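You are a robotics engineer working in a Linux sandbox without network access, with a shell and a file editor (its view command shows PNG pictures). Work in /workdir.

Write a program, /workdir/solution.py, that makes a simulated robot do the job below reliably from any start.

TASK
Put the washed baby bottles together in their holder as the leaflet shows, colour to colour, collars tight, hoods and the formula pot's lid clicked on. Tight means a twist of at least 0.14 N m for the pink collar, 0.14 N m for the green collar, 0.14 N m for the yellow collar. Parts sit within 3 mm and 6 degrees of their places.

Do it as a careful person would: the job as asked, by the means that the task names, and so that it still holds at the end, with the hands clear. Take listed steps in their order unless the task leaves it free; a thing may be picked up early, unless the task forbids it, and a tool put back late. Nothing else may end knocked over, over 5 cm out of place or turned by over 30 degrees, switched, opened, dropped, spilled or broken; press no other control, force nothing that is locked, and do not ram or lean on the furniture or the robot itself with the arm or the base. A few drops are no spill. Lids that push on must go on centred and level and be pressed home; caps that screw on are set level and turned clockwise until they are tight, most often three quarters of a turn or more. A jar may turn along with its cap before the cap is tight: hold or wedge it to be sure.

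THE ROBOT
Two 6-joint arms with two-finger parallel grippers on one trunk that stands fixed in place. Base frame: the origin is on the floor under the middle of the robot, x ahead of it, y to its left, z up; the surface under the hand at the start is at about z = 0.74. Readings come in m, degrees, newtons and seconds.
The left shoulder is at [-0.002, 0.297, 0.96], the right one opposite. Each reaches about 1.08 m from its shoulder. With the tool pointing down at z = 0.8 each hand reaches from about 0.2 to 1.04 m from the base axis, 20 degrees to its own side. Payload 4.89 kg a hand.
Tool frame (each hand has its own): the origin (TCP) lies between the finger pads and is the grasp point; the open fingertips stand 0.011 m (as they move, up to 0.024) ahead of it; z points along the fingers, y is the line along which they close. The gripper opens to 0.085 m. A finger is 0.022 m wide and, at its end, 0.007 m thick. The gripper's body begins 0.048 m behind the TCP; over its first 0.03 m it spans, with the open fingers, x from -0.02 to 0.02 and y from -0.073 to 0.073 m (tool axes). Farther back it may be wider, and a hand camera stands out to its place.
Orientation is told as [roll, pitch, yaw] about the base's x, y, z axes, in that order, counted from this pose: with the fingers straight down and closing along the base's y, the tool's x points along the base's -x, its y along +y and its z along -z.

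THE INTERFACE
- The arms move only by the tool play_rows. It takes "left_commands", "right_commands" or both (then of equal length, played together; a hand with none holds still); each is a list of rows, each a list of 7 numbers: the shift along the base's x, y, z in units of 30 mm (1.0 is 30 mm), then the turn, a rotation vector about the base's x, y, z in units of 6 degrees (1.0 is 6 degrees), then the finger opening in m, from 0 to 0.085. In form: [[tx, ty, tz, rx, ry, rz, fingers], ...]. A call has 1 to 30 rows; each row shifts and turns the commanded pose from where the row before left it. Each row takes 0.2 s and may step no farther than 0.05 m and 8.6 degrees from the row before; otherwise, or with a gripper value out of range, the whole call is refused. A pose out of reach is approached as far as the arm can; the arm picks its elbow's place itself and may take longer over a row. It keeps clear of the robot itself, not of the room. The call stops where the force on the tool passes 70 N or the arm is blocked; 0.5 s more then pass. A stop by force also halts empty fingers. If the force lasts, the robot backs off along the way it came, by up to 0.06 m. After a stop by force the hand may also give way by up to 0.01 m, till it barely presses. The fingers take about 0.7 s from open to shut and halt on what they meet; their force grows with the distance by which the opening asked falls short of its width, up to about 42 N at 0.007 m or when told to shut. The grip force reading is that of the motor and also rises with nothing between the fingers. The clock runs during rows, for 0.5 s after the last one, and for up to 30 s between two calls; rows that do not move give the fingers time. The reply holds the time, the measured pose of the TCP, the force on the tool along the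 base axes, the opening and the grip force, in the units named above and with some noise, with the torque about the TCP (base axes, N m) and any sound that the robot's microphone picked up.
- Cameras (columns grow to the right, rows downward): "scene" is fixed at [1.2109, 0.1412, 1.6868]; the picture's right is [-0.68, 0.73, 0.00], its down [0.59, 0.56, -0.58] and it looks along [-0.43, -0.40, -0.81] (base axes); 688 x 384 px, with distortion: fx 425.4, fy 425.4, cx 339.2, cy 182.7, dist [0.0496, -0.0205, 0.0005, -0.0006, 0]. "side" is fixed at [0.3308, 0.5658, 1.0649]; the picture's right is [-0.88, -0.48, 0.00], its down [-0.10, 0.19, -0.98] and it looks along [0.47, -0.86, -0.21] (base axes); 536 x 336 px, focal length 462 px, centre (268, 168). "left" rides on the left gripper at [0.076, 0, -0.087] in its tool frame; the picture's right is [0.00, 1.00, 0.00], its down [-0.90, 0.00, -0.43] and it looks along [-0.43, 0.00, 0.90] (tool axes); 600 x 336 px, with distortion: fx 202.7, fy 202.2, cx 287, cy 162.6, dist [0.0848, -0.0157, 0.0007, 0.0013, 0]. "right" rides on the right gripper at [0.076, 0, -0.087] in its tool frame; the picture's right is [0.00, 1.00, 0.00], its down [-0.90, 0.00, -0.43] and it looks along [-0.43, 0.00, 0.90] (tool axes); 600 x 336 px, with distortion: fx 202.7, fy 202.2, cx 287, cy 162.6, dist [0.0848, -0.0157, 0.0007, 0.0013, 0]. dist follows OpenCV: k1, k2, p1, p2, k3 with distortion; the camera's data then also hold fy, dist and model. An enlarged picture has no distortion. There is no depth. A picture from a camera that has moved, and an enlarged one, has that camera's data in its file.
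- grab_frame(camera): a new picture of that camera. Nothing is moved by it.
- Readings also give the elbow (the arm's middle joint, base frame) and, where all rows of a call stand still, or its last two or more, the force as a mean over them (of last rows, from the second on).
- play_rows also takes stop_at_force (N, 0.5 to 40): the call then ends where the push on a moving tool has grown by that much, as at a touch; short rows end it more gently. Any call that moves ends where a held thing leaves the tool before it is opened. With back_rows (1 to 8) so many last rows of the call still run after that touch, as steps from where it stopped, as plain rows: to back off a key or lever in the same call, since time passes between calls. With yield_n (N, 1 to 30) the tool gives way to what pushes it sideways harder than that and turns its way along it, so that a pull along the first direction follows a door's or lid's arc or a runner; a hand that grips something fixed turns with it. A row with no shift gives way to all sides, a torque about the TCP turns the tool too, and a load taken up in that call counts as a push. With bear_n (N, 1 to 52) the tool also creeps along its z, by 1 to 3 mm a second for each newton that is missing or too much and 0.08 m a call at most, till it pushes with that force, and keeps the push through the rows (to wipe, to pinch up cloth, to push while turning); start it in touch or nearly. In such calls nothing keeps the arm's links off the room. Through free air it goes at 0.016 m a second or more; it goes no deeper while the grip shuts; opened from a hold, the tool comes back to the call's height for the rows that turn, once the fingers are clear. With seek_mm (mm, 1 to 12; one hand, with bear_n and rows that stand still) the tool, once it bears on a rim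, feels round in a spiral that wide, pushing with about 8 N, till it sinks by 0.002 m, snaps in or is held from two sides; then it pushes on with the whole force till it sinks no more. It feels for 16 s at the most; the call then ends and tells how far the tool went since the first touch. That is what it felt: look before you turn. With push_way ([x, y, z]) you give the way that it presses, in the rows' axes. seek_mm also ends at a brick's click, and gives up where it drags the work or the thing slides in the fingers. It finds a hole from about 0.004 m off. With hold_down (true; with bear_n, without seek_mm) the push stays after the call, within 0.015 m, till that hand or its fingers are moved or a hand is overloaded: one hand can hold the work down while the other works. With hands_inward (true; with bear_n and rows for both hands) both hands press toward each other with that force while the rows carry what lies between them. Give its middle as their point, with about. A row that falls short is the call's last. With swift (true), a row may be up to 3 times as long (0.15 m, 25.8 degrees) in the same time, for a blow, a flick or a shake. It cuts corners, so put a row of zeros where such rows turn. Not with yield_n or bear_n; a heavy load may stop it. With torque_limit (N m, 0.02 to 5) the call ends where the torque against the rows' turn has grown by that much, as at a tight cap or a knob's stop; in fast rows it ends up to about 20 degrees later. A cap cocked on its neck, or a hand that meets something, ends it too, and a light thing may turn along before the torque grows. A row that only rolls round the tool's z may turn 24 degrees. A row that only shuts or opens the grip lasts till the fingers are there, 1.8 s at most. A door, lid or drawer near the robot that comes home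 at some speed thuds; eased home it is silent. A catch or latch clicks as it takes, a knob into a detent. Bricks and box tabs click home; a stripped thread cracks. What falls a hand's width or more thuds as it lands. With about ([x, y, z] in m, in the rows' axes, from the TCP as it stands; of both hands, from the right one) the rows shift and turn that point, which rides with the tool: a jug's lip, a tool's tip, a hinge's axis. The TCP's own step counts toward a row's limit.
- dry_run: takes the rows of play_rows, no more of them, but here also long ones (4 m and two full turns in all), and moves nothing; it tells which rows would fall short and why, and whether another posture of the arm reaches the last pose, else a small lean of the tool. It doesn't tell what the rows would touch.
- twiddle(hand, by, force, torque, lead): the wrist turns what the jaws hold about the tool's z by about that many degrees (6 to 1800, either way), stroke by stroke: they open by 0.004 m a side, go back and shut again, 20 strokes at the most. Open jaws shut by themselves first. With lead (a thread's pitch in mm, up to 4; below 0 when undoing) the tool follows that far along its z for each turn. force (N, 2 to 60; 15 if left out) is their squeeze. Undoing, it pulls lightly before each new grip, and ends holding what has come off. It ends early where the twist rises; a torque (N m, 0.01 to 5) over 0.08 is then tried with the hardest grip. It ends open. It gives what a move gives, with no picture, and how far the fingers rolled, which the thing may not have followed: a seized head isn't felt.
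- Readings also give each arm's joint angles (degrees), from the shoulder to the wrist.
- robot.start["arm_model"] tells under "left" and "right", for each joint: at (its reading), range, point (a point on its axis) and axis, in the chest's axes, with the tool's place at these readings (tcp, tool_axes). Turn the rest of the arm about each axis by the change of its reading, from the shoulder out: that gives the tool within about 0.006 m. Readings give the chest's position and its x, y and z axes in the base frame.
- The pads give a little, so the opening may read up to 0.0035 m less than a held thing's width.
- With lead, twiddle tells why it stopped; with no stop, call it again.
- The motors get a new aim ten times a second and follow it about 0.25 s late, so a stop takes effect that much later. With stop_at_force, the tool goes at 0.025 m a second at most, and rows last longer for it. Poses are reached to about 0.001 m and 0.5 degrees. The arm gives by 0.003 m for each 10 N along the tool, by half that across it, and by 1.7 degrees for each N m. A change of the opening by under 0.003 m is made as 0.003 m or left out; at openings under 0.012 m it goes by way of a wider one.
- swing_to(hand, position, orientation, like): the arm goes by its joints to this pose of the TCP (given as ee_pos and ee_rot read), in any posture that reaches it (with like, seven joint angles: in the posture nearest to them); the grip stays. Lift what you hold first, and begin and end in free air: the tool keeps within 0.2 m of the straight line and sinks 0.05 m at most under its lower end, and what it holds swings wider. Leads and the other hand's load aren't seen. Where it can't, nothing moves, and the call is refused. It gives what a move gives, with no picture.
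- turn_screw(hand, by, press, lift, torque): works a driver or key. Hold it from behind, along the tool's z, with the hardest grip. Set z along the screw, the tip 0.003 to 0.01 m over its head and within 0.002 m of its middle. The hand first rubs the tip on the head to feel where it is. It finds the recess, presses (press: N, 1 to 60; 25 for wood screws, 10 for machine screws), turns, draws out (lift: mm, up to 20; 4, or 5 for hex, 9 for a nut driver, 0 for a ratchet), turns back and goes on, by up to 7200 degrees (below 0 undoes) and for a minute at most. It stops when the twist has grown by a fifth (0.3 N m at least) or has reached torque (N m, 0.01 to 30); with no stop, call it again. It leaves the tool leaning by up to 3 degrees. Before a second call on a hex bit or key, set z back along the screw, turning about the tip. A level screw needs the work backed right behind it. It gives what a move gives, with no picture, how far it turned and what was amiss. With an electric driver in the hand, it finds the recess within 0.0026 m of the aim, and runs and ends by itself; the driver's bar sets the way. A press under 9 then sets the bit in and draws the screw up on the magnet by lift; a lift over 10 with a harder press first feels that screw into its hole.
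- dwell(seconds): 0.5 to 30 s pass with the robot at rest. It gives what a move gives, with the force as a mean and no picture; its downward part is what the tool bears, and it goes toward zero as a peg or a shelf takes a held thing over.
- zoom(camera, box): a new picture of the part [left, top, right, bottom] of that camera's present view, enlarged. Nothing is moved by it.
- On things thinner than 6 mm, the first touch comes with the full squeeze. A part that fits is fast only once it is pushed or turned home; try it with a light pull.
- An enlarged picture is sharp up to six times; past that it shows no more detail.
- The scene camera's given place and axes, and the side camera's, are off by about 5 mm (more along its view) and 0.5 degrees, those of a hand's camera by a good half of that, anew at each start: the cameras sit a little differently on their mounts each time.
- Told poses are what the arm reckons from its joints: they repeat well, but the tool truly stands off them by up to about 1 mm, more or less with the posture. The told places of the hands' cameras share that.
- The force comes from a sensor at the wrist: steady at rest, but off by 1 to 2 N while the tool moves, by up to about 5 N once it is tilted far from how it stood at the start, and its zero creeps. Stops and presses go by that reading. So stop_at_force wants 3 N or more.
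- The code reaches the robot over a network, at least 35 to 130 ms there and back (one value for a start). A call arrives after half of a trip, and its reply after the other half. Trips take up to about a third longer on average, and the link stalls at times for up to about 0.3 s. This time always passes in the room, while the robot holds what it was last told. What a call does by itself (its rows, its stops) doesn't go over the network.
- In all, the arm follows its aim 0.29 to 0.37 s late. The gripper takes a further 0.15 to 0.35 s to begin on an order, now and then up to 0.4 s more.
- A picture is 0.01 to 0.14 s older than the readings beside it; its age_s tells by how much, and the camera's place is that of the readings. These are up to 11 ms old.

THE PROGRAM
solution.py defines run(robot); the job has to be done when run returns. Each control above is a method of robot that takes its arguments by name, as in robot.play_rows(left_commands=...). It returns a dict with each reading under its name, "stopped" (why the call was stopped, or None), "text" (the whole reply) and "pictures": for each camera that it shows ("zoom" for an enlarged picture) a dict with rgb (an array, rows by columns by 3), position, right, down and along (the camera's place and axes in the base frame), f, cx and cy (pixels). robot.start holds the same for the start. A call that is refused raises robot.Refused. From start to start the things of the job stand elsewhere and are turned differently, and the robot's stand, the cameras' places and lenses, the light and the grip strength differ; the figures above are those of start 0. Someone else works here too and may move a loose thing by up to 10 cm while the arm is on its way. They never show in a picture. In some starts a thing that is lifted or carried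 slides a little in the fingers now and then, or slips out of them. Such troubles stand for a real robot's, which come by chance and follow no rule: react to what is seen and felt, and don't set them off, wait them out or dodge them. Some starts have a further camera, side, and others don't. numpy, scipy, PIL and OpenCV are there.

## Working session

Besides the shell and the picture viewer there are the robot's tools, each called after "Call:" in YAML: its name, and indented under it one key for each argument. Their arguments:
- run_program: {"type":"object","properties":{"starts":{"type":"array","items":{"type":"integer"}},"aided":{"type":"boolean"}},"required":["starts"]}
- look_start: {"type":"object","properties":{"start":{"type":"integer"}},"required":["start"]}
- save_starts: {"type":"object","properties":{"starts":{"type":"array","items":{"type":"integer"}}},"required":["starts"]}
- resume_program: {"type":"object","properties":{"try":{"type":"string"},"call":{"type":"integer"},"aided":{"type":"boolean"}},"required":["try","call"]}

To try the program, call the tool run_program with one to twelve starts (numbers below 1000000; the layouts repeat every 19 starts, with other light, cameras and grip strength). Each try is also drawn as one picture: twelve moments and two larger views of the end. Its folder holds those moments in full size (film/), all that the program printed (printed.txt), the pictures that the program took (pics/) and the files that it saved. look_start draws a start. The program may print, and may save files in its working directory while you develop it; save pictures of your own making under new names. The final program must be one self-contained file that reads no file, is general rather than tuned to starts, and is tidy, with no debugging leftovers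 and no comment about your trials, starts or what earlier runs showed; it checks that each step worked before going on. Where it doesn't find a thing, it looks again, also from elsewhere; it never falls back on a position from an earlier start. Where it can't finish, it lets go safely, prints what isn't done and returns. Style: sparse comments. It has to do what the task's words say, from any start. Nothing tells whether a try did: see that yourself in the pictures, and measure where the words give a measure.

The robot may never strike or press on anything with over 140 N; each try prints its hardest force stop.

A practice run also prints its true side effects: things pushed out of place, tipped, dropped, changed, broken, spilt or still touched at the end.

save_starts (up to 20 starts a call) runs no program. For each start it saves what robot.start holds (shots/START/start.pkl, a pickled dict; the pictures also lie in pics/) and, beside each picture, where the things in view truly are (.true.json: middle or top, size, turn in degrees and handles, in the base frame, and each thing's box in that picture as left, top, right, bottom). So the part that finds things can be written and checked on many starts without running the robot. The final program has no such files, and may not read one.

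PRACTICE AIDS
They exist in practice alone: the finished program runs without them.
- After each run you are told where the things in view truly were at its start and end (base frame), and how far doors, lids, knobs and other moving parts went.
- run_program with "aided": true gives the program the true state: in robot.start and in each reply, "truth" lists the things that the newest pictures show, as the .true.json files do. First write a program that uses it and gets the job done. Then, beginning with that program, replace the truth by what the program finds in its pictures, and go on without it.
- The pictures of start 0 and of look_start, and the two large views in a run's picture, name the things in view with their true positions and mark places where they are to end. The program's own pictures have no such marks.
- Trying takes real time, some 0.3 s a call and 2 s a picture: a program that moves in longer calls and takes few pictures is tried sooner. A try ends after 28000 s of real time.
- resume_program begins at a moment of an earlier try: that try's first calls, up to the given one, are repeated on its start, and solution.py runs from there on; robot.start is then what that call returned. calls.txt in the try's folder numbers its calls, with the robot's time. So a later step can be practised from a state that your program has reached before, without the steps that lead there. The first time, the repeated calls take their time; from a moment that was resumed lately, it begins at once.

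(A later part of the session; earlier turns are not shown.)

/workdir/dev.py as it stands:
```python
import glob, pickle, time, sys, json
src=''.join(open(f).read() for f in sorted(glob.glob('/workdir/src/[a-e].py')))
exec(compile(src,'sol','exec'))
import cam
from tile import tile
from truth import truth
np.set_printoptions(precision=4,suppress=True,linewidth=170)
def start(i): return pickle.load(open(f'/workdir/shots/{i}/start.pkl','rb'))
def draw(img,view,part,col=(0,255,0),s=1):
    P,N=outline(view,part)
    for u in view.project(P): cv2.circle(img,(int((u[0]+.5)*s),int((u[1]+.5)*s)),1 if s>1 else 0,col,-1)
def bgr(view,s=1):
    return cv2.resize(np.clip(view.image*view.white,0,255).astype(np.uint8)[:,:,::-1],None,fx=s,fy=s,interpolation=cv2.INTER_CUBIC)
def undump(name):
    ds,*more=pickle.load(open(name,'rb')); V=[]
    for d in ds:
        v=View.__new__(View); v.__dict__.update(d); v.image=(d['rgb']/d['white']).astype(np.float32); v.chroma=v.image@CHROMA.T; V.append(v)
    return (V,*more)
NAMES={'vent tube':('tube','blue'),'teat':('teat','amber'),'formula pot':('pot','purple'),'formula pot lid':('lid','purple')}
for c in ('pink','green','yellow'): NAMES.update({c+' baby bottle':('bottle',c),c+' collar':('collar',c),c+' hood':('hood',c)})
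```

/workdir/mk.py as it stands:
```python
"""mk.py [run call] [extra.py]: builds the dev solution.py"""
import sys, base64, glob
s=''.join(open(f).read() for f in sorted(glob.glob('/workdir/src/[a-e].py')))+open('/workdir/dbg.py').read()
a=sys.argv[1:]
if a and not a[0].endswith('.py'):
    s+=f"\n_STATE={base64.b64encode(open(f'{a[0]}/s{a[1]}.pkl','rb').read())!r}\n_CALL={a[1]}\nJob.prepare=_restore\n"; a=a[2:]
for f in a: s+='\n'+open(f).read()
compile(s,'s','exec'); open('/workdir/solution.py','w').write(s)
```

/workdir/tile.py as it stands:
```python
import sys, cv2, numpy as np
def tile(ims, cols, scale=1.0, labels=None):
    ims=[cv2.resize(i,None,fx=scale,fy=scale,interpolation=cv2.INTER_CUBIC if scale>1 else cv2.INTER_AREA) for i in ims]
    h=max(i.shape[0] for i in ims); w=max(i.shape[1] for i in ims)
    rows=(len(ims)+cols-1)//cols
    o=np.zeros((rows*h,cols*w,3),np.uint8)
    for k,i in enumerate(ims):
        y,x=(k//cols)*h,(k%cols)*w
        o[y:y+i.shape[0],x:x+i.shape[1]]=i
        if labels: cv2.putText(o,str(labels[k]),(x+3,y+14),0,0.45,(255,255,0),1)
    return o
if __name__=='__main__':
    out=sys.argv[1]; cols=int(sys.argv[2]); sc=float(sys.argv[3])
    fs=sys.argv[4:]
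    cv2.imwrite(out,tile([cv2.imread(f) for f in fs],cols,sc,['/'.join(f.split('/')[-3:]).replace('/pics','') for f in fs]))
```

```bash
cd /workdir && cat src/c.py
```

```text
# ---------------------------------------------------------------- what is where

def resting_tilts(kind, fallen):
    if kind == 'tube':
        return [LYING[kind], 95, 0] + [180] * fallen
    return [0] + [LYING.get(kind, 90)] * fallen


class World:
    def __init__(self, holder):
        self.holder = self.room = holder
        self.rack = None
        self.loose, self.fitted, self.disproved = [], {}, []
        self.furnish([LEAFLET_FEET[0]] * len(LEAFLETS))

    def furnish(self, leaflet_feet):
        self.furniture = [box(self.room, *sizes) for sizes in WALLS + CLUTTER] + [
            box(self.room @ pose([x, 0, 0], rot(1, LEAFLET_LEAN)), 0, 0.14, y0, y1, LEAFLET_LENGTH)
            for x, (y0, y1) in zip(leaflet_feet, LEAFLETS)]

    def seat(self, kind, well):
        foot = apply(self.holder, np.array([[0, WELLS[well], SEATS[kind]]]))[0]
        under = self.fitted.get((CARRIERS.get(kind), well))
        if under:
            foot[:2] = under.foot[:2]
        return Part(kind, OWN_COLOURS.get(kind, well), foot)

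    def move_holder(self, holder):
        move = holder @ np.linalg.inv(self.holder)
        self.holder, self.fitted = holder, {step: part.carried(move) for step, part in self.fitted.items()}

    def stack(self, well):
        return [part for (_, where), part in self.fitted.items() if where == well]

    def fixtures(self):
        return self.furniture + self.blocks()

    def blocks(self):
        return [(T, size * [0.5, 0.5, 1]) for T, size in ((self.rack, RACK), (self.holder, HOLDER)) if T is not None]

    def solids(self, but=()):
        parts = [part for part in self.loose + list(self.fitted.values()) if part not in but]
        return self.fixtures() + [solid for part in parts for solid in part.solids()]

    def on_table(self, points, margin=0.0):
        local = ((points - self.room[:3, 3]) @ self.room[:3, :3])[..., :2]
        return ((local > TABLE_EDGES[0] + margin) & (local < TABLE_EDGES[1] - margin)).all(-1)

    def possible(self, part):
        if sum(other.kind == part.kind and norm(other.middle - part.middle) < 0.03 for other in self.disproved) > 1:
            return False
        if part.kind == 'tube':
            propped = gap(part.at(np.linspace(0, 0.06, 7)[:, None]), self.solids()).min() < 0.015
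            return self.on_table(part.middle) and gap(part.at(0.08), self.fixtures()) > 0 and (propped or part.tilt < 1.5)
        return self.on_table(part.middle) and gap(np.append(part.middle[:2], TABLE + 0.01), self.fixtures()) > 0.005

    def in_sight(self, eye, point):
        line = point + np.linspace(0.03, 0.7, 40)[:, None] * (eye[..., None, :] - point)
        return gap(line, self.fixtures()).min(-1) > 0

    def support(self, views, part, least_share=0.55):
        """How well the part shows in the views that can see its place (None if none can), and those views."""
        scores, weights, seeing = [], [], []
        for view in views:
            score, share = max(match(view, way)[:2] for way in stances(part))
            if share > least_share and self.in_sight(view.eye, part.at(0.8 * part.length)):
                scores.append(score)
                weights.append(share ** 3 / view.pixel(part.middle))
                seeing.append(view)
        return np.average(scores, weights=weights) if scores else None, seeing

    def guesses(self, view, wanted, fallen):
        for kind, colour in wanted:
            _, _, stats, centres = cv2.connectedComponentsWithStats(view.masks[colour] * view.unexplained)
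            for (_, _, width, height, area), centre in zip(stats[1:], centres[1:]):
                if area < 30 or area * view.pixel(view.onto(centre, TABLE)) ** 2 < 0.0003:
                    continue
                tried = []
                for tilt in resting_tilts(kind, fallen):
                    spot = view.onto(centre, resting(kind, colour, np.zeros(3), tilt).middle[2])
                    if not self.on_table(spot, -0.03) or gap(spot, self.fixtures()) < -0.025:
                        continue
                    for heading in np.radians(np.arange(0, 360, 15) if tilt % 180 else [0]):
                        part = resting(kind, colour, spot, tilt, heading)
                        if kind == 'tube':
                            part = part.copy(view.onto(centre, part.at(0.068)[2]) - part.at(0.068))
                        score, share, part = match(view, part, int(max(width, height, 0.05 / view.pixel(spot)) / 3))
                        tried.append((score * share ** 0.5, part))
                tried.sort(key=lambda t: -t[0])
                for score, part in tried[:3]:
                    if score > max(0.3, tried[0][0] - 0.08):
                        part = match(view, part, 5)[2]
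                        if self.possible(part) and self.in_sight(view.eye, part.at(0.8 * part.length)):
                            yield fit_resting([view], part)[0] if abs(part.axis[2]) < 0.9 else part

    def observe(self, views):
        """Brings the list of loose parts up to date with these views, and returns the parts that they show."""
        for view in views:
            view.segment()
            for block in self.blocks():
                view.hide(*block)
            view.hide(*box(self.room, *TAP_BOARD), set(COLOURS) - {'amber'})
            view.explain([*self.fitted.values(), *rings(self.holder)])
        needed = Counter((kind, OWN_COLOURS.get(kind, well)) for kind, well in STEPS if (kind, well) not in self.fitted)
        found = []

        def missing(others=()):
            return sorted(needed - Counter((part.kind, part.colour) for part in found + list(others)))

        def unseen(least=0.35):
            left = [(part, self.support(views, part)[0]) for part in self.loose if not touching(part, found)]
            return [part for part, score in left if (part.kind, part.colour) in missing() and (score is None or score > least)]

        def keep(part):
            found.append(part)
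            for view in views:
                view.explain([part])

        def accept(guesses, enough, least_fit):
            rated = []
            for guess in guesses:
                score, seeing = self.support(views, guess)
                if seeing and score > enough:
                    part, share = fit_resting(seeing, guess)
                    part.certainty = score
                    if share >= least_fit:
                        rated.append((score + share - 0.3 * (part.kind != 'tube' and abs(part.axis[2]) < 0.9), guess, part))
            for _, guess, part in sorted(rated, key=lambda r: -r[0]):
                if touching(guess, found) or (self.support(views, guess)[0] or 0) < enough:
                    continue
                if (part.kind, part.colour) in missing(p for p in unseen() if norm(p.middle - part.middle) > 0.13):
                    keep(part)

        def accept_glimpsed(parts):
            for part in parts:
                seeing = self.support(views, part, 0.2)[1]
                part, share = fit_resting(seeing, part) if seeing else (part, 0)
                score = self.support(seeing, part, 0.2)[0] or 0
                if score + 2 * share > 1.7 and (part.kind, part.colour) in missing():
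                    part.certainty = score
                    keep(part)

        accept(self.loose, 0.75, 0.6)
        accept_glimpsed(unseen(1))
        for view in views:
            accept(list(self.guesses(view, missing(), False)), 0.75, 0.6)
        wanted = missing(unseen(1))
        guesses = [guess for view, fallen in product(views, (False, True)) for guess in self.guesses(view, wanted, fallen)]
        accept(self.loose + guesses, 0.5, 0.1)
        accept_glimpsed(unseen())
        self.loose = found + unseen()
        return found


def touching(part, others):
    points = part.at(np.linspace(0.2, 0.8, 4)[:, None] * part.length)
    return gap(points, [solid for other in others for solid in other.solids()]).min() < 0.006


# ---------------------------------------------------------------- planning

SPINS = np.radians(np.arange(0, 360, 10))
SLANTS = np.radians(np.r_[np.arange(-180, 180, 5), -7.5, -2.5, 2.5, 7.5])
PAD_SPHERES, FINGER_SPHERES = 8, 16
# How far over its seat a part meets the work on its way down.
ENTRIES = {'bottle': 0.027, 'tube': 0.08, 'teat': 0.038, 'collar': 0.052, 'hood': 0.041, 'pot': 0.027, 'lid': 0.038}
LEAN = np.radians(10)
# The clearance wanted round the hand's somewhat roomy model, and what will do where there is no other way.
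MARGINS = (0.003, -0.002, -0.005)
PARKED = {'right': pose([0.38, -0.34, 1.13], tool_axes(0)), 'left': pose([0.36, 0.64, 1.13], tool_axes(0.5))}

# A way to hold a part, with the slants that it allows; side is -1 where the part's foot points up, and skew is
# the angle by which the closing fingers have to swing the part round.
Bite = namedtuple('Bite', 'reach width opening slants side skew', defaults=(SLANTS, 1, 0.0))
Plan = namedtuple('Plan', 'hand part bite slant grasp goal place fits cost')
# Two more ways to get a vent tube out of a tight spot: by its stem, or by the faces of its flange.
STEM_BITES = [Bite(reach, 0.008, 0.021, SLANTS[np.abs(SLANTS) > 1.2]) for reach in (0.042, 0.028)]
PINCH = Bite(0.0815, 0.003, 0.018, np.array([0, np.pi]))
PINCHES = [PINCH._replace(skew=skew) for skew in np.radians([0, 10, -10, 20, -20])]


def bites(part, any_way=False):
    reach, width = BITES[part.kind]
    ways = [Bite(reach, width, max(width, 2 * part.radius) + slack) for slack in (0.02, 0.009)]
    if part.axis[2] < -0.7:
        return [bite._replace(reach=part.length - reach, side=-1) for bite in ways]
    return [ways[0], *STEM_BITES, ways[1], *PINCHES] if any_way and part.kind == 'tube' else ways


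def hold(bite, spin, slant):
    """The tool's pose in the frame of a part that it holds, slanted against the part's axis."""
    slant = np.asarray(slant, float)
    if bite.width == PINCH.width:
        R = rot(2, spin) @ rot(0, np.pi / 2 + bite.skew) @ rot(2, slant)
        return pose(bite.reach * UP - (0.0138 + fingertip(bite.width)) * R[..., 2], R)
    sin, cos = np.sin(slant), np.cos(slant)
    contact = np.stack([0.006 * bite.side * sin, 0 * sin, fingertip(bite.width) - 0.007 + 0 * sin], -1)
    lead = 0.007 * np.abs(cos) + (0.011 - 0.006 * np.abs(sin)) * np.abs(sin)
    R = tool_axes(spin, slant)
    return pose((bite.reach + bite.side * lead)[..., None] * UP - np.einsum('...ij,...j->...i', R, contact), R)


def end_on(part, slant):
    """Whether the camera would have a vent tube's flange in front of its stem."""
    return (part.kind == 'tube') & (slant < -0.2) & (slant > -1.2)


def standoff(part):
    """How far to draw the open hand back until it is clear of the part."""
    return max(0.03, part.length - BITES[part.kind][0]) + 0.03


def lift(part):
    return 0.08 if part.kind == 'tube' and part.axis[2] > 0.9 else 0.03


def letting_go(bite):
    return bite._replace(opening=max(bite.opening - 0.008, bite.width + 0.009), skew=0.0)


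def settled(part):
    """The part as it will rest once it is let go."""
    return resting(part.kind, part.colour, part.middle) if part.tilt < 1 else part


class Planner:
    def __init__(self, world, joints):
        self.world, self.joints = world, joints
        self.least, self.random, self.failed = MARGINS[0], np.random.default_rng(0), []

    def setbacks(self, T):
        """How often something has gone wrong at about these poses."""
        return sum((norm(T[..., :3, 3] - P[:3, 3]) < 0.13) & ((T[..., :3, :3] * P[:3, :3]).sum((-1, -2)) > 2.85)
                   for P in self.failed)

    def obstacles(self, hand, but=(), parked=True):
        other = 'left' if hand == 'right' else 'right'
        T, centres, _ = forward(other, inverse(other, PARKED[other]) if parked else self.joints(other))
        centres = [centres[k] for k in (1, 2, 4, 5, 9)] + [backed(T, d)[:3, 3] for d in (0.04, 0.12)]
        shoulder = pose(SHOULDER * MIRROR[other]), np.array([0.22, 0.4])
        return self.world.solids(but) + [(pose(c), np.array([0.14, 0.13])) for c in centres] + [shoulder, *TRUNK]

    def spheres(self, hand, q, opening, load=None):
        T, centres, radii = forward(hand, q)
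        spheres = gripper_spheres(opening) if load is None else np.r_[gripper_spheres(opening), load]
        return np.concatenate([apply(T, spheres[:, :3]), centres], -2), np.r_[spheres[:, 3], radii]

    def room_for(self, hand, poses, opening, work=()):
        """The least clearance over the first axis of poses. Only the fingers may come close to the work."""
        q = inverse(hand, poses)
        room = np.full(poses.shape[1:-2], -1.0)
        reached = np.isfinite(q).all((0, -1))
        if reached.any():
            centres, radii = self.spheres(hand, q[:, reached], opening)
            free = gap(centres, self.obstacles(hand, work)) - radii
            free[..., PAD_SPHERES:] = np.minimum(free, centres[..., 2] - radii - TABLE)[..., PAD_SPHERES:]
            close = gap(centres, [solid for part in work for solid in part.solids()]) - radii
            free[..., FINGER_SPHERES:] = np.minimum(free, 2 * close + 0.006)[..., FINGER_SPHERES:]
            room[reached] = free.min((0, -1))
        return room, q[0]

    def ways(self, hand, part, bite, slants, rise, work):
        """The cost, the wrist's roll and the pose for each slant and spin of the hand round a part."""
        T = part.frame @ hold(bite, SPINS, slants[:, None])
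        tips = np.array([(x, y * (bite.opening / 2 + 0.007), fingertip(bite.width)) for x in (-0.011, 0.011) for y in (-1, 1)])
        sunk = np.maximum(TABLE + 0.0015 - apply(T, tips)[..., 2].min(-1), 0)
        T, steep = shifted(T, sunk[..., None] * UP), np.arccos(-T[..., 2, 2].clip(-1, 1))
        fair = (np.abs(T[..., 2, 1]) < 0.51) & (steep < np.radians(63)) & (sunk < 0.0025)
        room, q = np.full(fair.shape, -1.0), np.zeros(fair.shape + (6,))
        if fair.any():
            P = T[fair]
            path = [P, backed(P, standoff(part) / 2), backed(P, standoff(part)), shifted(P, UP * rise)]
            room[fair], q[fair] = self.room_for(hand, np.stack(path), bite.opening, work)
        crowding = np.where(room > self.least, 1.5 * np.maximum(0, 1 - room / 0.02) ** 2, np.inf)
        cost = crowding + 4 * steep ** 2 + 2 * steep + 6 * T[..., 2, 1] ** 2 + self.setbacks(T)
        return cost, np.nan_to_num(q[..., 5]), T

    def plan(self, hand, part, bite, goals, steepest=np.pi, stack=None):
        """The best way to take the part and put it at the first goal that allows one."""
        slants = bite.slants[np.abs(bite.slants) <= steepest + 1e-6]
        before, roll, T = self.ways(hand, part, bite, slants, lift(part), [part])
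        usable = np.isfinite(before).any(1)
        before, roll, T, slants = before[usable], roll[usable], T[usable], slants[usable]
        before += 0.03 * np.abs(roll - self.joints(hand)[5])
        before[end_on(part, slants)] += 3
        rise, work = 0.03 + (0 if stack is None else ENTRIES[part.kind]), [part] + (stack or [])
        for goal in goals if usable.any() else ():
            after, roll_after, P = self.ways(hand, goal, letting_go(bite), slants, rise, work)
            total = before[:, :, None] + after[:, None, :] + 0.03 * np.abs(roll[:, :, None] - roll_after[:, None, :])
            if stack and part.kind == 'collar':
                total = before[:, :, None] + after[:, None, :] + 0.06 * (roll_after[:, None, :] + np.pi)
            k, i, j = np.unravel_index(np.argmin(total), total.shape)
            if np.isfinite(total[k, i, j]):
                return Plan(hand, part, bite, slants[k], T[k, i], goal, P[k, j], stack is not None, total[k, i, j])
        return None

    def putting_down(self, plan, well):
        """The plan changed so that the part, which is in the hand, goes onto the table."""
        for goal in chain(self.free_places(plan.part, well), [plan.part]):
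            cost, roll, T = (a[0] for a in self.ways(plan.hand, goal, letting_go(plan.bite), np.array([plan.slant]), 0.03, []))
            cost += 0.03 * np.abs(roll - self.joints(plan.hand)[5])
            if np.isfinite(cost.min()):
                return plan._replace(goal=goal, place=T[np.argmin(cost)], fits=False)
        raise Trouble('there is no place to put the part down')

    def fitting(self, part, well):
        """How the right hand can bring the part straight to its seat."""
        steepest = np.radians(55 if part.kind == 'tube' else 15)
        goals, stack = [self.world.seat(part.kind, well)], self.world.stack(well)
        return first(self.plan('right', part, bite, goals, steepest, stack) for bite in bites(part))

    def open_spots(self, part):
        """Places on the table with room round them, handiest first."""
        x, y = np.meshgrid(np.arange(0.36, 0.92, 0.02), np.arange(-0.5, 0.2, 0.02))
        spots = np.c_[x.ravel(), y.ravel(), np.full(x.size, TABLE + 0.01)]
        spots = spots[self.world.on_table(spots, 0.07)]
        room = gap(spots, self.world.solids([part]))
        merit = np.where(room > 0.045, np.minimum(room, 0.09) - 0.08 * norm(spots[:, :2] - [0.58, -0.15]), -np.inf)
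        while np.isfinite(merit.max()):
            spot = spots[np.argmax(merit)]
            merit[norm(spots - spot) < 0.05] = -np.inf
            yield spot

    def handy(self, part, well):
        """Whether the right hand could fit the part from where it rests, or else set it upright."""
        if part.kind != 'tube' and part.tilt > 1:
            goals = [resting(part.kind, part.colour, part.middle, tilt, part.heading) for tilt in (0, RIGHTING[part.kind])]
            return self.plan('right', part, bites(part)[0], goals) is not None
        plan = self.fitting(part, well)
        return plan is not None and not end_on(part, plan.slant)

    def free_places(self, part, well):
        """Ways to set the part down that bring it a step nearer to being fitted."""
        kind, lying = part.kind, LYING.get(part.kind, 90)
        tilts = [lying] if kind == 'tube' or part.axis[2] < -0.7 else [0, RIGHTING[kind], lying] if part.tilt > 1 else [0]
        spots, solids = list(islice(self.open_spots(part), 10)), self.world.solids([part])
        for tilt, spot in product(tilts, spots):
            if tilt == lying or self.handy(resting(kind, part.colour, spot), well):
                for heading in np.radians((180, 135, 225, 90, 270, 45, 315, 0) if tilt else [0]):
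                    goal = resting(kind, part.colour, spot, tilt, heading)
                    clear = gap(apply(goal.frame, goal.spheres()[:, :3]), solids).min() > 0.025
                    if clear and (tilt != lying or self.handy(goal, well)):
                        yield goal

    def staging(self, part, well):
        """How either hand can set the part down where it is easier to take."""
        return first(self.plan(hand, part, bite, self.free_places(part, well)) for bite in bites(part, True) for hand in MIRROR)

    def graspable(self, part, loose, fitted):
        """Whether a hand could get at the part if these others were about."""
        world = copy(self.world)
        world.loose, world.fitted = loose, fitted
        ways = Planner(world, self.joints).ways
        return any(np.isfinite(ways(hand, part, bite, bite.slants, lift(part), [part])[0]).any()
                   for hand in MIRROR for bite in bites(part, True))

    def clearing(self, part, well):
        """How to move one of the loose parts that hem this one in."""
        near = [other for other in self.world.loose if other is not part and norm(other.middle - part.middle) < 0.16]
        if self.graspable(part, [], self.world.fitted) and not self.graspable(part, near, self.world.fitted):
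            return first(self.staging(other, well) for other in sorted(near, key=lambda o: norm(o.middle - part.middle)))
        return None

    def best(self, parts, well):
        """The best way to fit one of the parts, or else to move it or what hems it in to a handier place."""
        for self.least in MARGINS:
            plans = [plan for plan in (self.fitting(part, well) for part in parts) if plan]
            plan = min(plans, key=lambda p: p.cost) if plans else first(self.staging(part, well) for part in parts)
            if plan is None and self.least < 0:
                plan = first(self.clearing(part, well) for part in parts)
            if plan:
                return plan
        raise Trouble('there is no way to take the part')

    def leaned(self, T, collar, angle):
        """The pose T after its bottle has been leaned in the well, towards the shoulder."""
        axis = np.cross(UP, SHOULDER - collar.foot)
        return turned(T, turn(angle * axis / norm(axis)), np.append(collar.foot[:2], TABLE + 0.019))

    def stroke(self, collar, work):
        """A long clockwise stroke round a collar, at a small slant: its first pose and its length."""
        bite, angles, options = bites(collar)[1], np.radians(np.arange(0, 360, 5)), []
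        for slant in np.radians([0, 5, -5, 10, -10, 15, -15]):
            upright = pose(collar.foot) @ hold(bite, -angles, slant + 0 * angles)
            path = [shifted(upright, UP * 0.012), upright, backed(upright, 0.055), [self.leaned(T, collar, LEAN) for T in upright]]
            free = self.room_for('right', np.array(path), bite.opening + 0.002, work)[0] > 0.003
            runs = [np.argmin(np.r_[np.roll(free, -k), False]) - 1 for k in range(len(free))]
            if max(runs) * angles[1] > np.radians(35):
                options.append((min(max(runs) * angles[1], 1.8) - 3 * abs(slant), upright[np.argmax(runs)], max(runs) * angles[1]))
        if not options:
            raise Trouble('there is no room to turn the collar')
        return max(options, key=lambda option: option[0])[1:]

    def pressing(self, hand, point, opening, work):
        """A pose in which the fingertips rest round the point."""
        slants, spins = (a.ravel() for a in np.meshgrid(np.radians(np.arange(-20, 21, 4)), SPINS))
        R = tool_axes(spins, slants)
        tips = np.c_[0.011 * np.sign(slants.round(3)), 0 * slants, 0 * slants + fingertip(opening)]
        T = pose(point - np.einsum('nij,nj->ni', R, tips), R)
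        room, q = self.room_for(hand, np.stack([T, shifted(T, UP * 0.05)]), opening, work)
        cost = np.where(room > 0.003, 20 * np.abs(slants) + np.abs(q[:, 5] - self.joints(hand)[5]) / 6, np.inf)
        if np.isinf(cost.min()):
            raise Trouble('there is no room to press the part')
        return T[np.argmin(cost + self.setbacks(T))]

    def viewpoint(self, hand, point, distance, yaw):
        """A pose from which the hand's camera shows the point clear of the fingers and the fixtures."""
        turns, slants = np.meshgrid(np.radians(np.arange(-90, 91, 15)), np.radians(np.arange(-30, 51, 5)))
        R = tool_axes(yaw + turns.ravel(), slants.ravel())
        eyes = point - distance * R @ [-0.19, 0, 0.98]
        T = pose(eyes - R @ CAMERA, R)
        cost = np.where(self.room_for(hand, T[None], 0.085)[0] > 0.03, (np.abs(turns) + 2 * np.abs(slants + 0.04)).ravel(), np.inf)
        cost += 3 * ~self.world.in_sight(eyes, point + 0.005 * UP) + self.setbacks(T)
        return T[np.argmin(cost)] if np.isfinite(cost.min()) else None

    def route(self, hand, goal, opening, load=None):
        """Joint angles along a free way to the goal pose, high over the table between its ends."""
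        start, end = self.joints(hand), inverse(hand, goal)
        if np.isnan(end).any():
            raise Trouble('a pose is out of reach')
        solids, widening = self.obstacles(hand, parked=False), 0.2

        def measure(q):
            centres, radii = self.spheres(hand, q, opening, load)
            return (gap(centres, solids) - radii).min(-1), (centres[..., 2] - radii).min(-1) - TABLE, centres[:, 0]

        end_room, end_height, end_tips = measure(np.array([start, end]))

        def free(a, b):
            room, height, tips = measure(np.linspace(a, b, int(np.abs(b - a).max() / 0.03) + 2))
            away = tips[:, None] - end_tips
            wanted = np.minimum(0.025, (np.minimum(end_room, 0.7 * end_room) - 0.001 + widening * norm(away)).min(1))
            high = np.minimum(0.125, (end_height - 0.012 + norm(away[..., :2])).min(1))
            return (room > wanted).all() and (height > high).all()

        def stations(q, scatter):
            T = forward(hand, q)[0]
            inward = (SHOULDER * MIRROR[hand] + 0.15 * MIRROR[hand] * [0, 1, 0] - T[:3, 3]) * [1, 1, 0]
            poses = [shifted(T, UP * up + inward / norm(inward) * back)
                     for up in (0.05, 0.11, 0.18) for back in (0, 0.06, 0.16)] + [backed(T, 0.07), backed(T, 0.15)]
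            options = [*inverse(hand, np.array(poses)), *np.clip(q + self.random.normal(0, 0.25, (scatter, 6)), *JOINT_RANGE)]
            return [q, *islice((p for p in options if np.isfinite(p).all() and free(q, p)), 14)]

        if free(start, end):
            return [start, end]
        homes = [np.append(inverse(hand, pose([x, y * MIRROR[hand][1], 1.08], tool_axes(0)))[:5], roll)
                 for x, y in ((0.5, -0.25), (0.65, -0.2)) for roll in (start[5], end[5])]
        for scatter, widening in ((0, 0.2), (300, 0.08), (600, 0.0)):
            early, late, known = stations(start, scatter), stations(end, scatter), {}
            for middles in ([[]], [[h] for h in homes] + [homes[:2], homes[2:]]):
                paths = [[start, a, *m, b, end] for a in early for b in late for m in middles]
                paths.sort(key=lambda p: np.abs(np.diff(p, axis=0) * [1, 1, 0.7, 0.3, 0.3, 0.1]).sum())
                for path in paths[:400]:
                    legs = [(a, b, a.tobytes() + b.tobytes()) for a, b in zip(path[1:-2], path[2:-1])]
                    if all(known[key] if key in known else known.setdefault(key, free(a, b)) for a, b, key in legs):
                        return path
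        raise Trouble('there is no free way for the arm')


def first(options):
    return next((option for option in options if option is not None), None)
```

```bash
cd /workdir && P=runs/049_start127/pics && python tile.py /tmp/a.png 3 0.75 $P/699_right.png $P/714_right.png $P/724_right.png $P/734_right.png $P/740_right.png $P/742_right.png $P/751_right.png $P/785_right.png $P/787_right.png $P/800_right.png $P/802_right.png runs/049_start127/film/11*.png; P=runs/049_start135/pics;  python tile.py /tmp/b.png 3 0.75 $P/254_right.png $P/256_right.png $P/258_right.png $P/260_right.png $P/271_right.png $P/273_right.png $P/275_right.png $P/286_right.png $P/288_right.png $P/290_right.png $P/301_right.png $P/305_right.png; sed -n 670,750p runs/049_start127/calls.txt | awk '{printf "%s:%s:%s ", $1,$2,substr($4,1,4)}'
```

```text
670:1234.1:play 671:1235.2:play 672:1236.2:play 673:1238.3:play 674:1239.8:play 675:1244.3:play 676:1244.4:grab 677:1245.5:play 678:1247.4:play 679:1248.7:play 680:1250.5:play 681:1252.9:play 682:1253.0:grab 683:1254.7:play 684:1254.7:grab 685:1256.0:play 686:1259.5:play 687:1260.5:play 688:1261.6:play 689:1262.7:play 690:1264.8:play 691:1266.1:play 692:1269.4:play 693:1269.5:grab 694:1270.6:play 695:1271.7:play 696:1272.8:play 697:1273.8:play 698:1275.1:play 699:1278.8:play 700:1280.6:play 701:1281.9:play 702:1283.2:play 703:1284.3:play 704:1286.2:play 705:1287.5:play 706:1288.7:play 707:1289.9:play 708:1291.8:play 709:1293.4:play 710:1295.3:play 711:1297.0:play 712:1297.8:play 713:1299.5:play 714:1301.4:play 715:1303.3:play 716:1304.4:play 717:1306.2:play 718:1308.9:play 719:1309.7:play 720:1326.6:play 721:1327.5:play 722:1328.9:play 723:1330.0:play 724:1332.1:play 725:1335.0:play 726:1335.0:grab 727:1337.3:play 728:1337.4:grab 729:1340.7:play 730:1341.7:play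 731:1343.7:play 732:1346.4:play 733:1347.3:play 734:1364.2:play 735:1365.1:play 736:1366.5:play 737:1367.6:play 738:1369.5:play 739:1371.2:play 740:1371.2:grab 741:1373.5:play 742:1373.6:grab 743:1377.6:play 744:1378.7:play 745:1380.7:play 746:1383.4:play 747:1384.2:play 748:1385.7:play 749:1386.8:play 750:1390.3:play 
```

View /tmp/a.png

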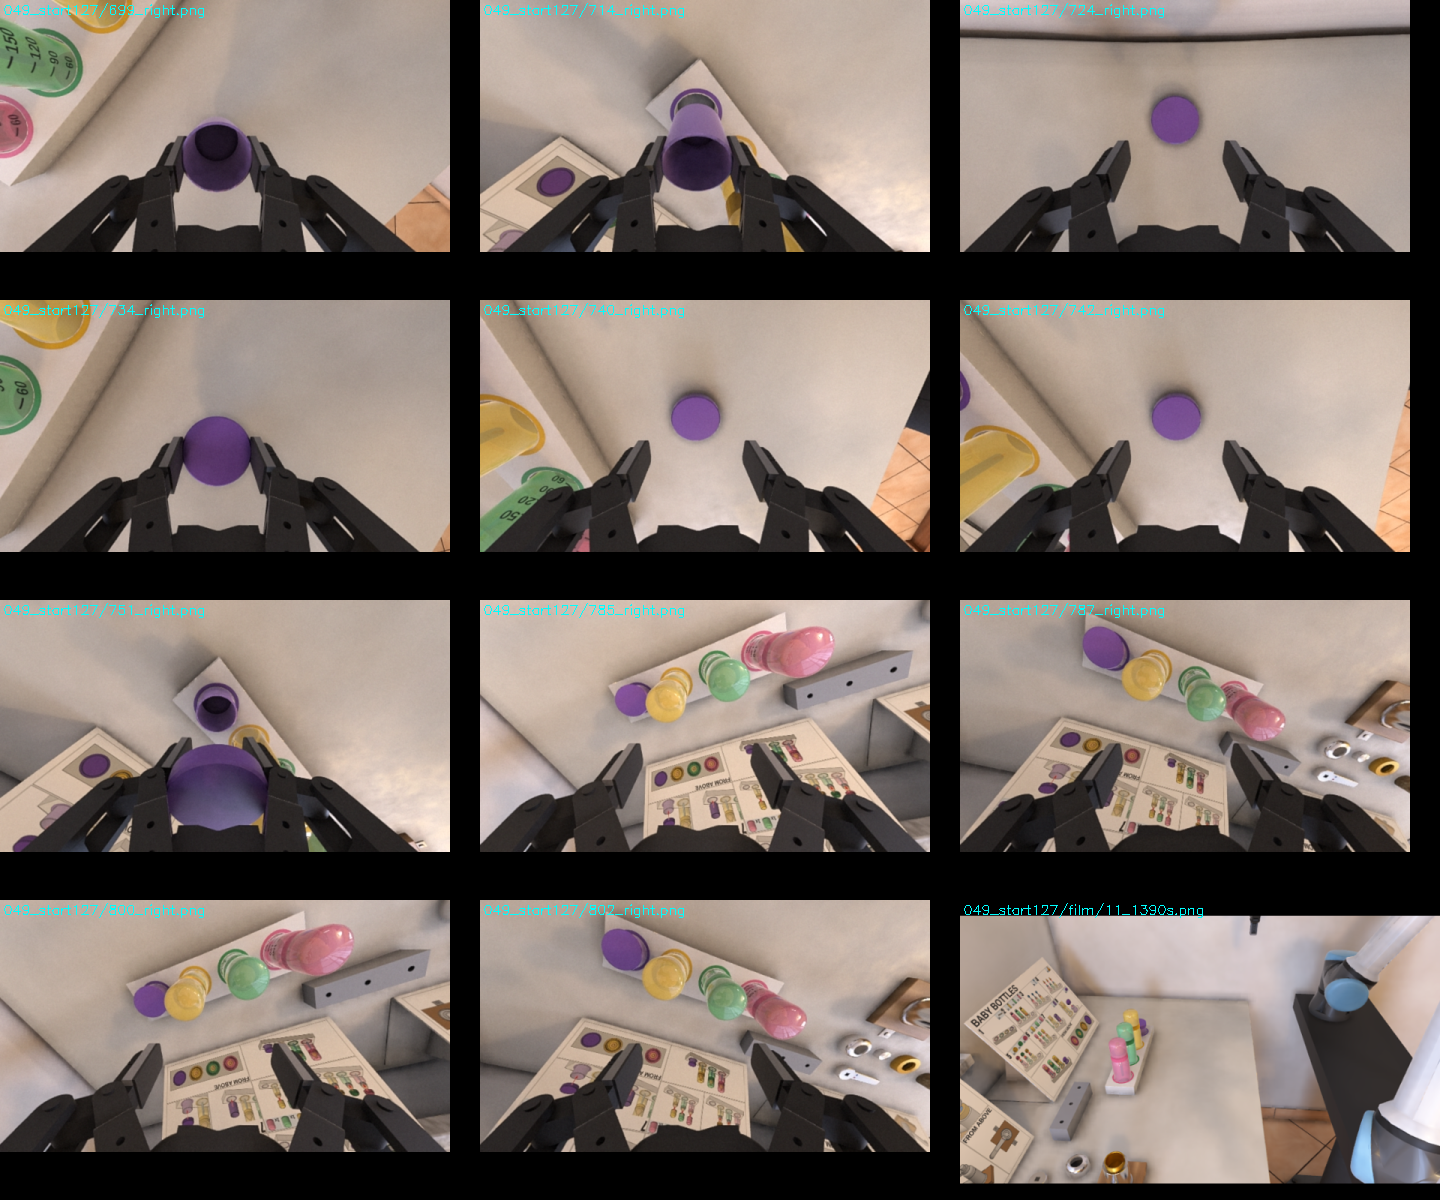

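View /tmp/b.png

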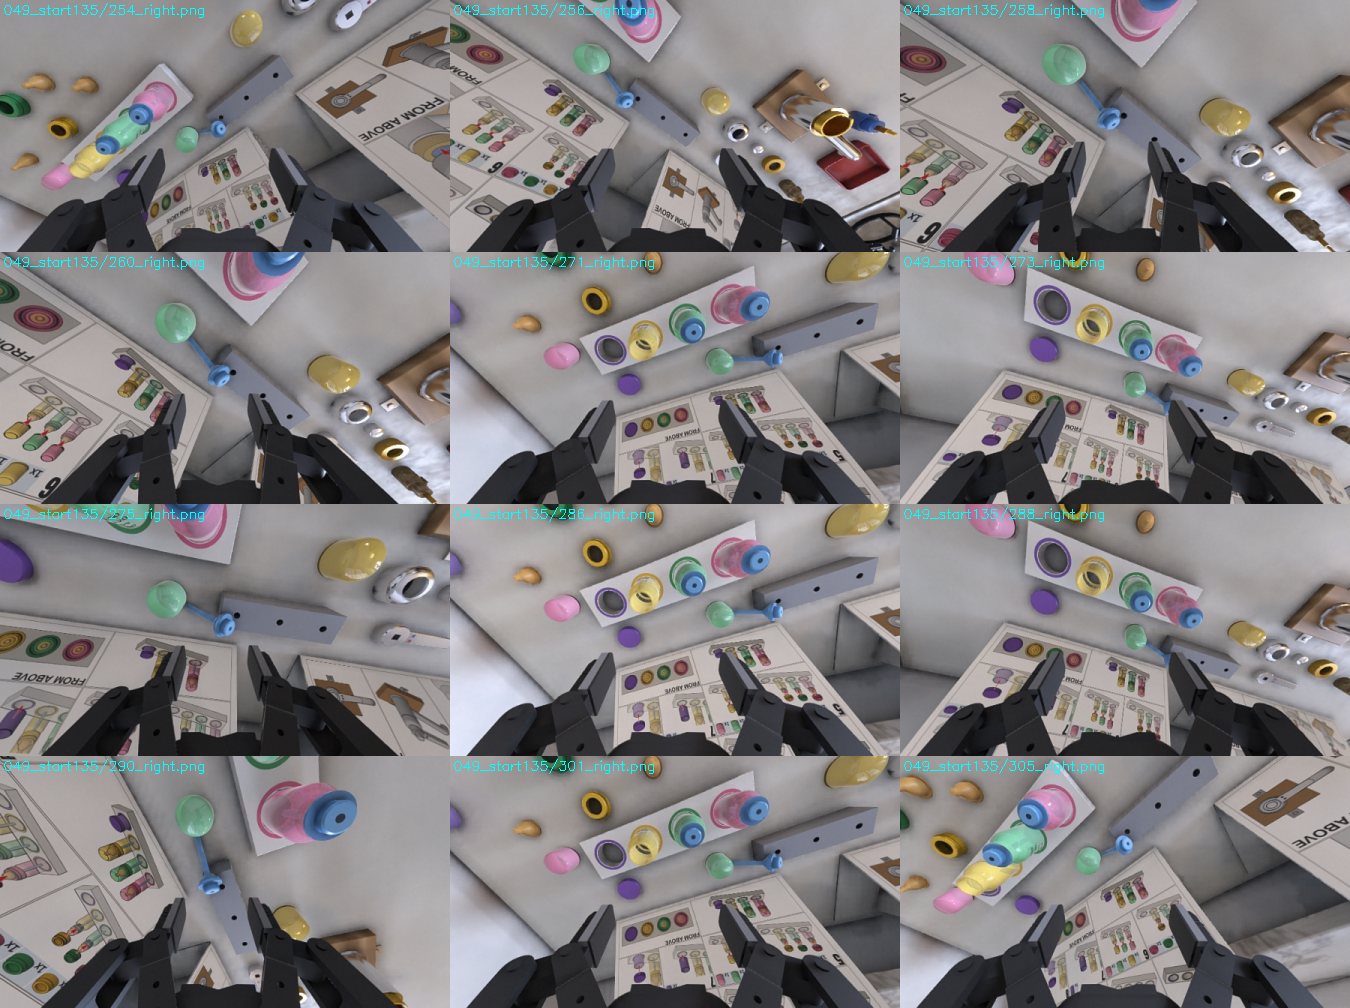

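```bash
cd /workdir && cat dbg.py; cat t29.py; cat > x6.py <<'EOF'
def run(robot):
    robot.play_rows(right_commands=[[1,0,0,0,0,0,0.085]]*6+[[0,0,0,0,0,0,0.085]])
    r=robot.grab_frame(camera='right')
    for t in r['truth'] if isinstance(r['truth'],list) else sum(r['truth'].values(),[]):
        if 'pot' in str(t.get('name')): print(t)
EOF
python mk.py x6.py
```

```text
import pickle as _pk, time as _t
_S = {'n': 0, 'truth': None, 'log': open('log.txt', 'w'), 'calls': 0, 'time': 0}
_NAMES = {'vent tube': ('tube', 'blue'), 'teat': ('teat', 'amber'), 'formula pot': ('pot', 'purple'), 'formula pot lid': ('lid', 'purple')}
for _c in ('pink', 'green', 'yellow'):
    _NAMES.update({_c + ' baby bottle': ('bottle', _c), _c + ' collar': ('collar', _c), _c + ' hood': ('hood', _c)})


def note(*a):
    def f(x):
        if isinstance(x, np.ndarray) and x.ndim:
            return '[' + ' '.join(f'{v:.3g}' if abs(v) >= 1 else f'{v:.3f}' for v in x.ravel()) + ']'
        return f'{float(x):.4g}' if isinstance(x, (float, np.floating, np.ndarray)) else str(x)
    print(f"{_S['calls']}/v{_S['n'] - 1}", *map(f, a), file=_S['log'], flush=True)


def versus(arm, part):
    T = _S['truth']
    if not T: return ''
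    T = T['things'] if isinstance(T, dict) else T
    T = [t for t in T if _NAMES.get(t['name']) == (part.kind, part.colour)]
    if not T: return 'T?'
    key = 'centre' if 'centre' in T[0] else 'middle'
    t = min(T, key=lambda t: norm(np.array(t[key]) - part.middle))
    return 'err ' + str(np.round(1000 * (part.middle - np.array(t[key])), 1).tolist()) + f" tilt {np.degrees(part.tilt):.0f}/{t.get('tilt')}"


class _Spy:
    def __init__(self, robot):
        self._r, self.start, self.Refused = robot, robot.start, robot.Refused
    def __getattr__(self, name):
        def call(**kw):
            _S['calls'] += 1
            r = getattr(self._r, name)(**kw)
            if r.get('truth'): _S['truth'] = r['truth']
            odd = [l for l in r['text'].splitlines() if l.startswith('heard') or 'reach' in l or 'other arm' in l]
            if odd or (r.get('stopped') and not kw.get('stop_at_force') and not kw.get('seek_mm')): note('   !', r.get('stopped'), *[l[:110] for l in odd])
            return r
        return call


_look = Arm.look
def _look_saved(self, *a, **k):
    v = _look(self, *a, **k)
    d = {k: x for k, x in v.__dict__.items() if k not in ('image', 'chroma')}
    d['rgb'] = np.round(v.image * v.white).astype(np.uint8)
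    _pk.dump(([d], self.pose, self.held and (self.held.kind, self.held.colour, self.held.foot, self.held.axis), _S['truth']), open(f"v{_S['n']}.pkl", 'wb'))
    _S['n'] += 1
    return v
Arm.look = _look_saved
_run = run
def run(robot):
    _run(_Spy(robot))


def checkpoint(job):
    w = job.world
    P = lambda p: (p.kind, p.colour, p.foot, p.axis)
    _pk.dump(dict(holder=w.holder, room=w.room, rack=w.rack, furniture=w.furniture, loose=[P(p) for p in w.loose],
                  fitted={k: P(p) for k, p in w.fitted.items()}, active=job.active.hand, done=job.done,
                  arms={h: (a.mount, a.white, a.opening) for h, a in job.arms.items()}), open(f"s{_S['calls']}.pkl", 'wb'))


def _restore(job):
    import base64
    d = _pk.loads(base64.b64decode(_STATE))
    w = job.world = World(d['holder'])
    w.room, w.rack, w.furniture = d['room'], d['rack'], d['furniture']
    w.loose = [Part(*p) for p in d['loose']]; w.fitted = {k: Part(*p) for k, p in d['fitted'].items()}
    job.planner = Planner(w, lambda hand: job.arms[hand].joints); job.active = job.arms[d['active']]
    for h, a in job.arms.items(): a.mount, a.white, a.opening = d['arms'][h]
    for a in job.arms.values(): a.calibrated = not np.allclose(a.mount, np.eye(4))
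    job.done = d.get('done', set(w.fitted))
    _S['calls'] = _CALL
from dev import *
def state(run,c):
    S=sorted(int(f.split('/s')[-1][:-4]) for f in glob.glob(f'runs/{run}/s[0-9]*.pkl'))
    d=pickle.load(open(f'runs/{run}/s{max(s for s in S if s<=c)}.pkl','rb'))
    w=World(d['holder']); w.room,w.rack,w.furniture=d['room'],d['rack'],d['furniture']; w.loose=[Part(*p) for p in d['loose']]; w.fitted={k:Part(*p) for k,p in d['fitted'].items()}
    return w
if __name__=='__main__':
    w=state(sys.argv[1],int(sys.argv[2])); print([(p.kind,p.colour,p.middle.round(3)) for p in w.loose])
    V,T,held,tr=undump(f'runs/{sys.argv[1]}/v{sys.argv[3]}.pkl')
    print([(p.kind,p.colour,p.middle.round(3),round(float(p.certainty),2)) for p in w.observe(V)])
    print([(p.kind,p.colour,w.support(V,p)[0],match(V[0],p)[:2],w.in_sight(V[0].eye,p.middle)) for p in w.loose], w.room[:2,3])
```

Call:
resume_program:
  try: "049_start127"
  call: 750
  aided: true

```text
start 127: the program ran to its end; ended at 1392 s after 2 calls; force stops 0; side effects: none; picture: runs/050_start127/film.png
truly, at the start (base frame, m): pink baby bottle middle [0.665, -0.226, 0.795], turned 89.0 degrees; vent tube middle [0.854, -0.132, 0.751], turned 51.0 degrees; teat middle [0.628, 0.083, 0.759], turned 164.0 degrees; green baby bottle middle [0.447, 0.122, 0.795], turned 100.0 degrees; vent tube middle [0.652, -0.024, 0.751], turned 173.0 degrees; teat middle [0.542, -0.487, 0.759], turned 151.0 degrees; yellow baby bottle middle [0.869, -0.236, 0.795], turned 175.0 degrees; vent tube middle [0.751, 0.161, 0.751], turned 34.0 degrees; teat middle [0.54, -0.42, 0.759], turned 67.0 degrees; formula pot middle [0.984, -0.464, 0.771], turned -109.0 degrees; pink collar middle [0.575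, 0.157, 0.75], turned -172.0 degrees; pink hood middle [0.557, -0.227, 0.763], turned 104.0 degrees; green collar middle [0.705, -0.396, 0.75], turned 142.0 degrees; green hood middle [0.669, -0.107, 0.763], turned -158.0 degrees; yellow collar middle [0.862, -0.366, 0.75], turned 128.0 degrees; yellow hood middle [0.656, 0.215, 0.763], turned 0.0 degrees
truly, at the end (base frame, m): pink baby bottle middle [0.756, -0.034, 0.801], turned -36.0 degrees; vent tube middle [0.756, -0.195, 0.822], turned 122.0 degrees; teat middle [0.756, -0.035, 0.878], turned 19.0 degrees; green baby bottle middle [0.755, -0.114, 0.801], turned -51.0 degrees; vent tube middle [0.756, -0.034, 0.822], turned 21.0 degrees; teat middle [0.756, -0.114, 0.878], turned 56.0 degrees; yellow baby bottle middle [0.755, -0.194, 0.801], turned 58.0 degrees; vent tube middle [0.756, -0.114, 0.822], turned -30.0 degrees; teat middle [0.756, -0.194, 0.878], turned -38.0 degrees; formula pot middle [0.757, -0.274, 0.777], turned -96.0 degrees; pink collar middle [0.756, -0.034, 0.855], turned -167.0 degrees; pink hood middle [0.756, -0.034, 0.88], turned 113.0 degrees; green collar middle [0.755, -0.114, 0.855], turned 43.0 degrees; green hood middle [0.755, -0.114, 0.88], turned -138.0 degrees; yellow collar middle [0.755, -0.194, 0.855], turned 171.0 degrees; yellow hood middle [0.755, -0.194, 0.88], turned -30.0 degrees
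{'name': 'formula pot', 'centre': [0.757, -0.274, 0.777], 'size': [0.05, 0.05, 0.062], 'yaw': -96.0, 'tilt': 0, 'foot_top_z': [0.746, 0.808]}
```

```bash
cd /workdir && python mk.py
```

```text
(no output)
```

Call:
run_program:
  starts: [127,135]
  aided: true

```text
start 127: the program ran to its end; ended at 1401 s after 763 calls; force stops 0; side effects: none; picture: runs/051_start127/film.png
truly, at the start (base frame, m): pink baby bottle middle [0.665, -0.226, 0.795], turned 89.0 degrees; vent tube middle [0.854, -0.132, 0.751], turned 51.0 degrees; teat middle [0.628, 0.083, 0.759], turned 164.0 degrees; green baby bottle middle [0.447, 0.122, 0.795], turned 100.0 degrees; vent tube middle [0.652, -0.024, 0.751], turned 173.0 degrees; teat middle [0.542, -0.487, 0.759], turned 151.0 degrees; yellow baby bottle middle [0.869, -0.236, 0.795], turned 175.0 degrees; vent tube middle [0.751, 0.161, 0.751], turned 34.0 degrees; teat middle [0.54, -0.42, 0.759], turned 67.0 degrees; formula pot middle [0.984, -0.464, 0.771], turned -109.0 degrees; pink collar middle [0.575, 0.157, 0.75], turned -172.0 degrees; pink hood middle [0.557, -0.227, 0.763], turned 104.0 degrees; green collar middle [0.705, -0.396, 0.75], turned 142.0 degrees; green hood middle [0.669, -0.107, 0.763], turned -158.0 degrees; yellow collar middle [0.862, -0.366, 0.75], turned 128.0 degrees; yellow hood middle [0.656, 0.215, 0.763], turned 0.0 degrees
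truly, at the end (base frame, m): pink baby bottle middle [0.757, -0.034, 0.801], turned -50.0 degrees; vent tube middle [0.755, -0.194, 0.822], turned 98.0 degrees; teat middle [0.758, -0.033, 0.878], turned -2.0 degrees; green baby bottle middle [0.756, -0.114, 0.801], turned -81.0 degrees; vent tube middle [0.758, -0.034, 0.822], turned 9.0 degrees; teat middle [0.755, -0.194, 0.878], turned 41.0 degrees; yellow baby bottle middle [0.755, -0.194, 0.801], turned 33.0 degrees; vent tube middle [0.756, -0.114, 0.822], turned -23.0 degrees; teat middle [0.756, -0.114, 0.878], turned -21.0 degrees; formula pot middle [0.756, -0.274, 0.777], turned -100.0 degrees; pink collar middle [0.757, -0.034, 0.855], turned 85.0 degrees; pink hood middle [0.757, -0.034, 0.88], turned 112.0 degrees; green collar middle [0.756, -0.114, 0.855], turned 61.0 degrees; green hood middle [0.756, -0.114, 0.88], turned -138.0 degrees; yellow collar middle [0.755, -0.194, 0.855], turned 147.0 degrees; yellow hood middle [0.755, -0.194, 0.88], turned -30.0 degrees
At the yellow well: the part slipped out of the fingers.
At the yellow well: the part slipped out of the fingers.
At the yellow well: the part slipped out of the fingers.
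At the purple well: the part has come off.
The bottles and the pot are put together.

start 135: the program ran to its end; ended at 1098 s after 600 calls; force stops 0; side effects: none; picture: runs/051_start135/film.png
truly, at the start (base frame, m): pink baby bottle middle [0.756, -0.502, 0.795], turned -150.0 degrees; vent tube middle [0.922, 0.02, 0.751], turned -176.0 degrees; teat middle [0.647, -0.187, 0.759], turned -30.0 degrees; green baby bottle middle [0.513, 0.111, 0.795], turned 143.0 degrees; vent tube middle [0.618, 0.068, 0.751], turned 31.0 degrees; teat middle [0.593, -0.247, 0.759], turned -119.0 degrees; yellow baby bottle middle [0.628, -0.042, 0.795], turned -95.0 degrees; vent tube middle [0.568, -0.107, 0.751], turned 87.0 degrees; teat middle [0.66, -0.457, 0.759], turned -117.0 degrees; formula pot middle [0.591, -0.584, 0.771], turned 169.0 degrees; pink collar middle [0.453, -0.083, 0.75], turned 12.0 degrees; pink hood middle [0.736, -0.428, 0.763], turned 4.0 degrees; green collar middle [0.579, -0.336, 0.75], turned -165.0 degrees; green hood middle [0.862, -0.119, 0.763], turned -89.0 degrees; yellow collar middle [0.667, -0.311, 0.75], turned -171.0 degrees; yellow hood middle [0.773, 0.11, 0.763], turned 27.0 degrees
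truly, at the end (base frame, m): pink baby bottle middle [0.757, -0.084, 0.801], turned 121.0 degrees; vent tube middle [0.755, -0.245, 0.822], turned 136.0 degrees; teat middle [0.755, -0.165, 0.878], turned -164.0 degrees; green baby bottle middle [0.755, -0.164, 0.801], turned -28.0 degrees; vent tube middle [0.757, -0.085, 0.822], turned -71.0 degrees; teat middle [0.756, -0.085, 0.878], turned 131.0 degrees; yellow baby bottle middle [0.756, -0.245, 0.801], turned 125.0 degrees; vent tube middle [0.755, -0.165, 0.822], turned -49.0 degrees; teat middle [0.755, -0.245, 0.878], turned 145.0 degrees; formula pot middle [0.755, -0.326, 0.777], turned -172.0 degrees; pink collar middle [0.757, -0.084, 0.855], turned 108.0 degrees; pink hood middle [0.757, -0.084, 0.88], turned 34.0 degrees; green collar middle [0.755, -0.164, 0.855], turned 31.0 degrees; green hood middle [0.755, -0.164, 0.88], turned -98.0 degrees; yellow collar middle [0.756, -0.245, 0.855], turned -129.0 degrees; yellow hood middle [0.756, -0.245, 0.88], turned 37.0 degrees
At the yellow well: the part is not where it was.
The bottles and the pot are put together.
```

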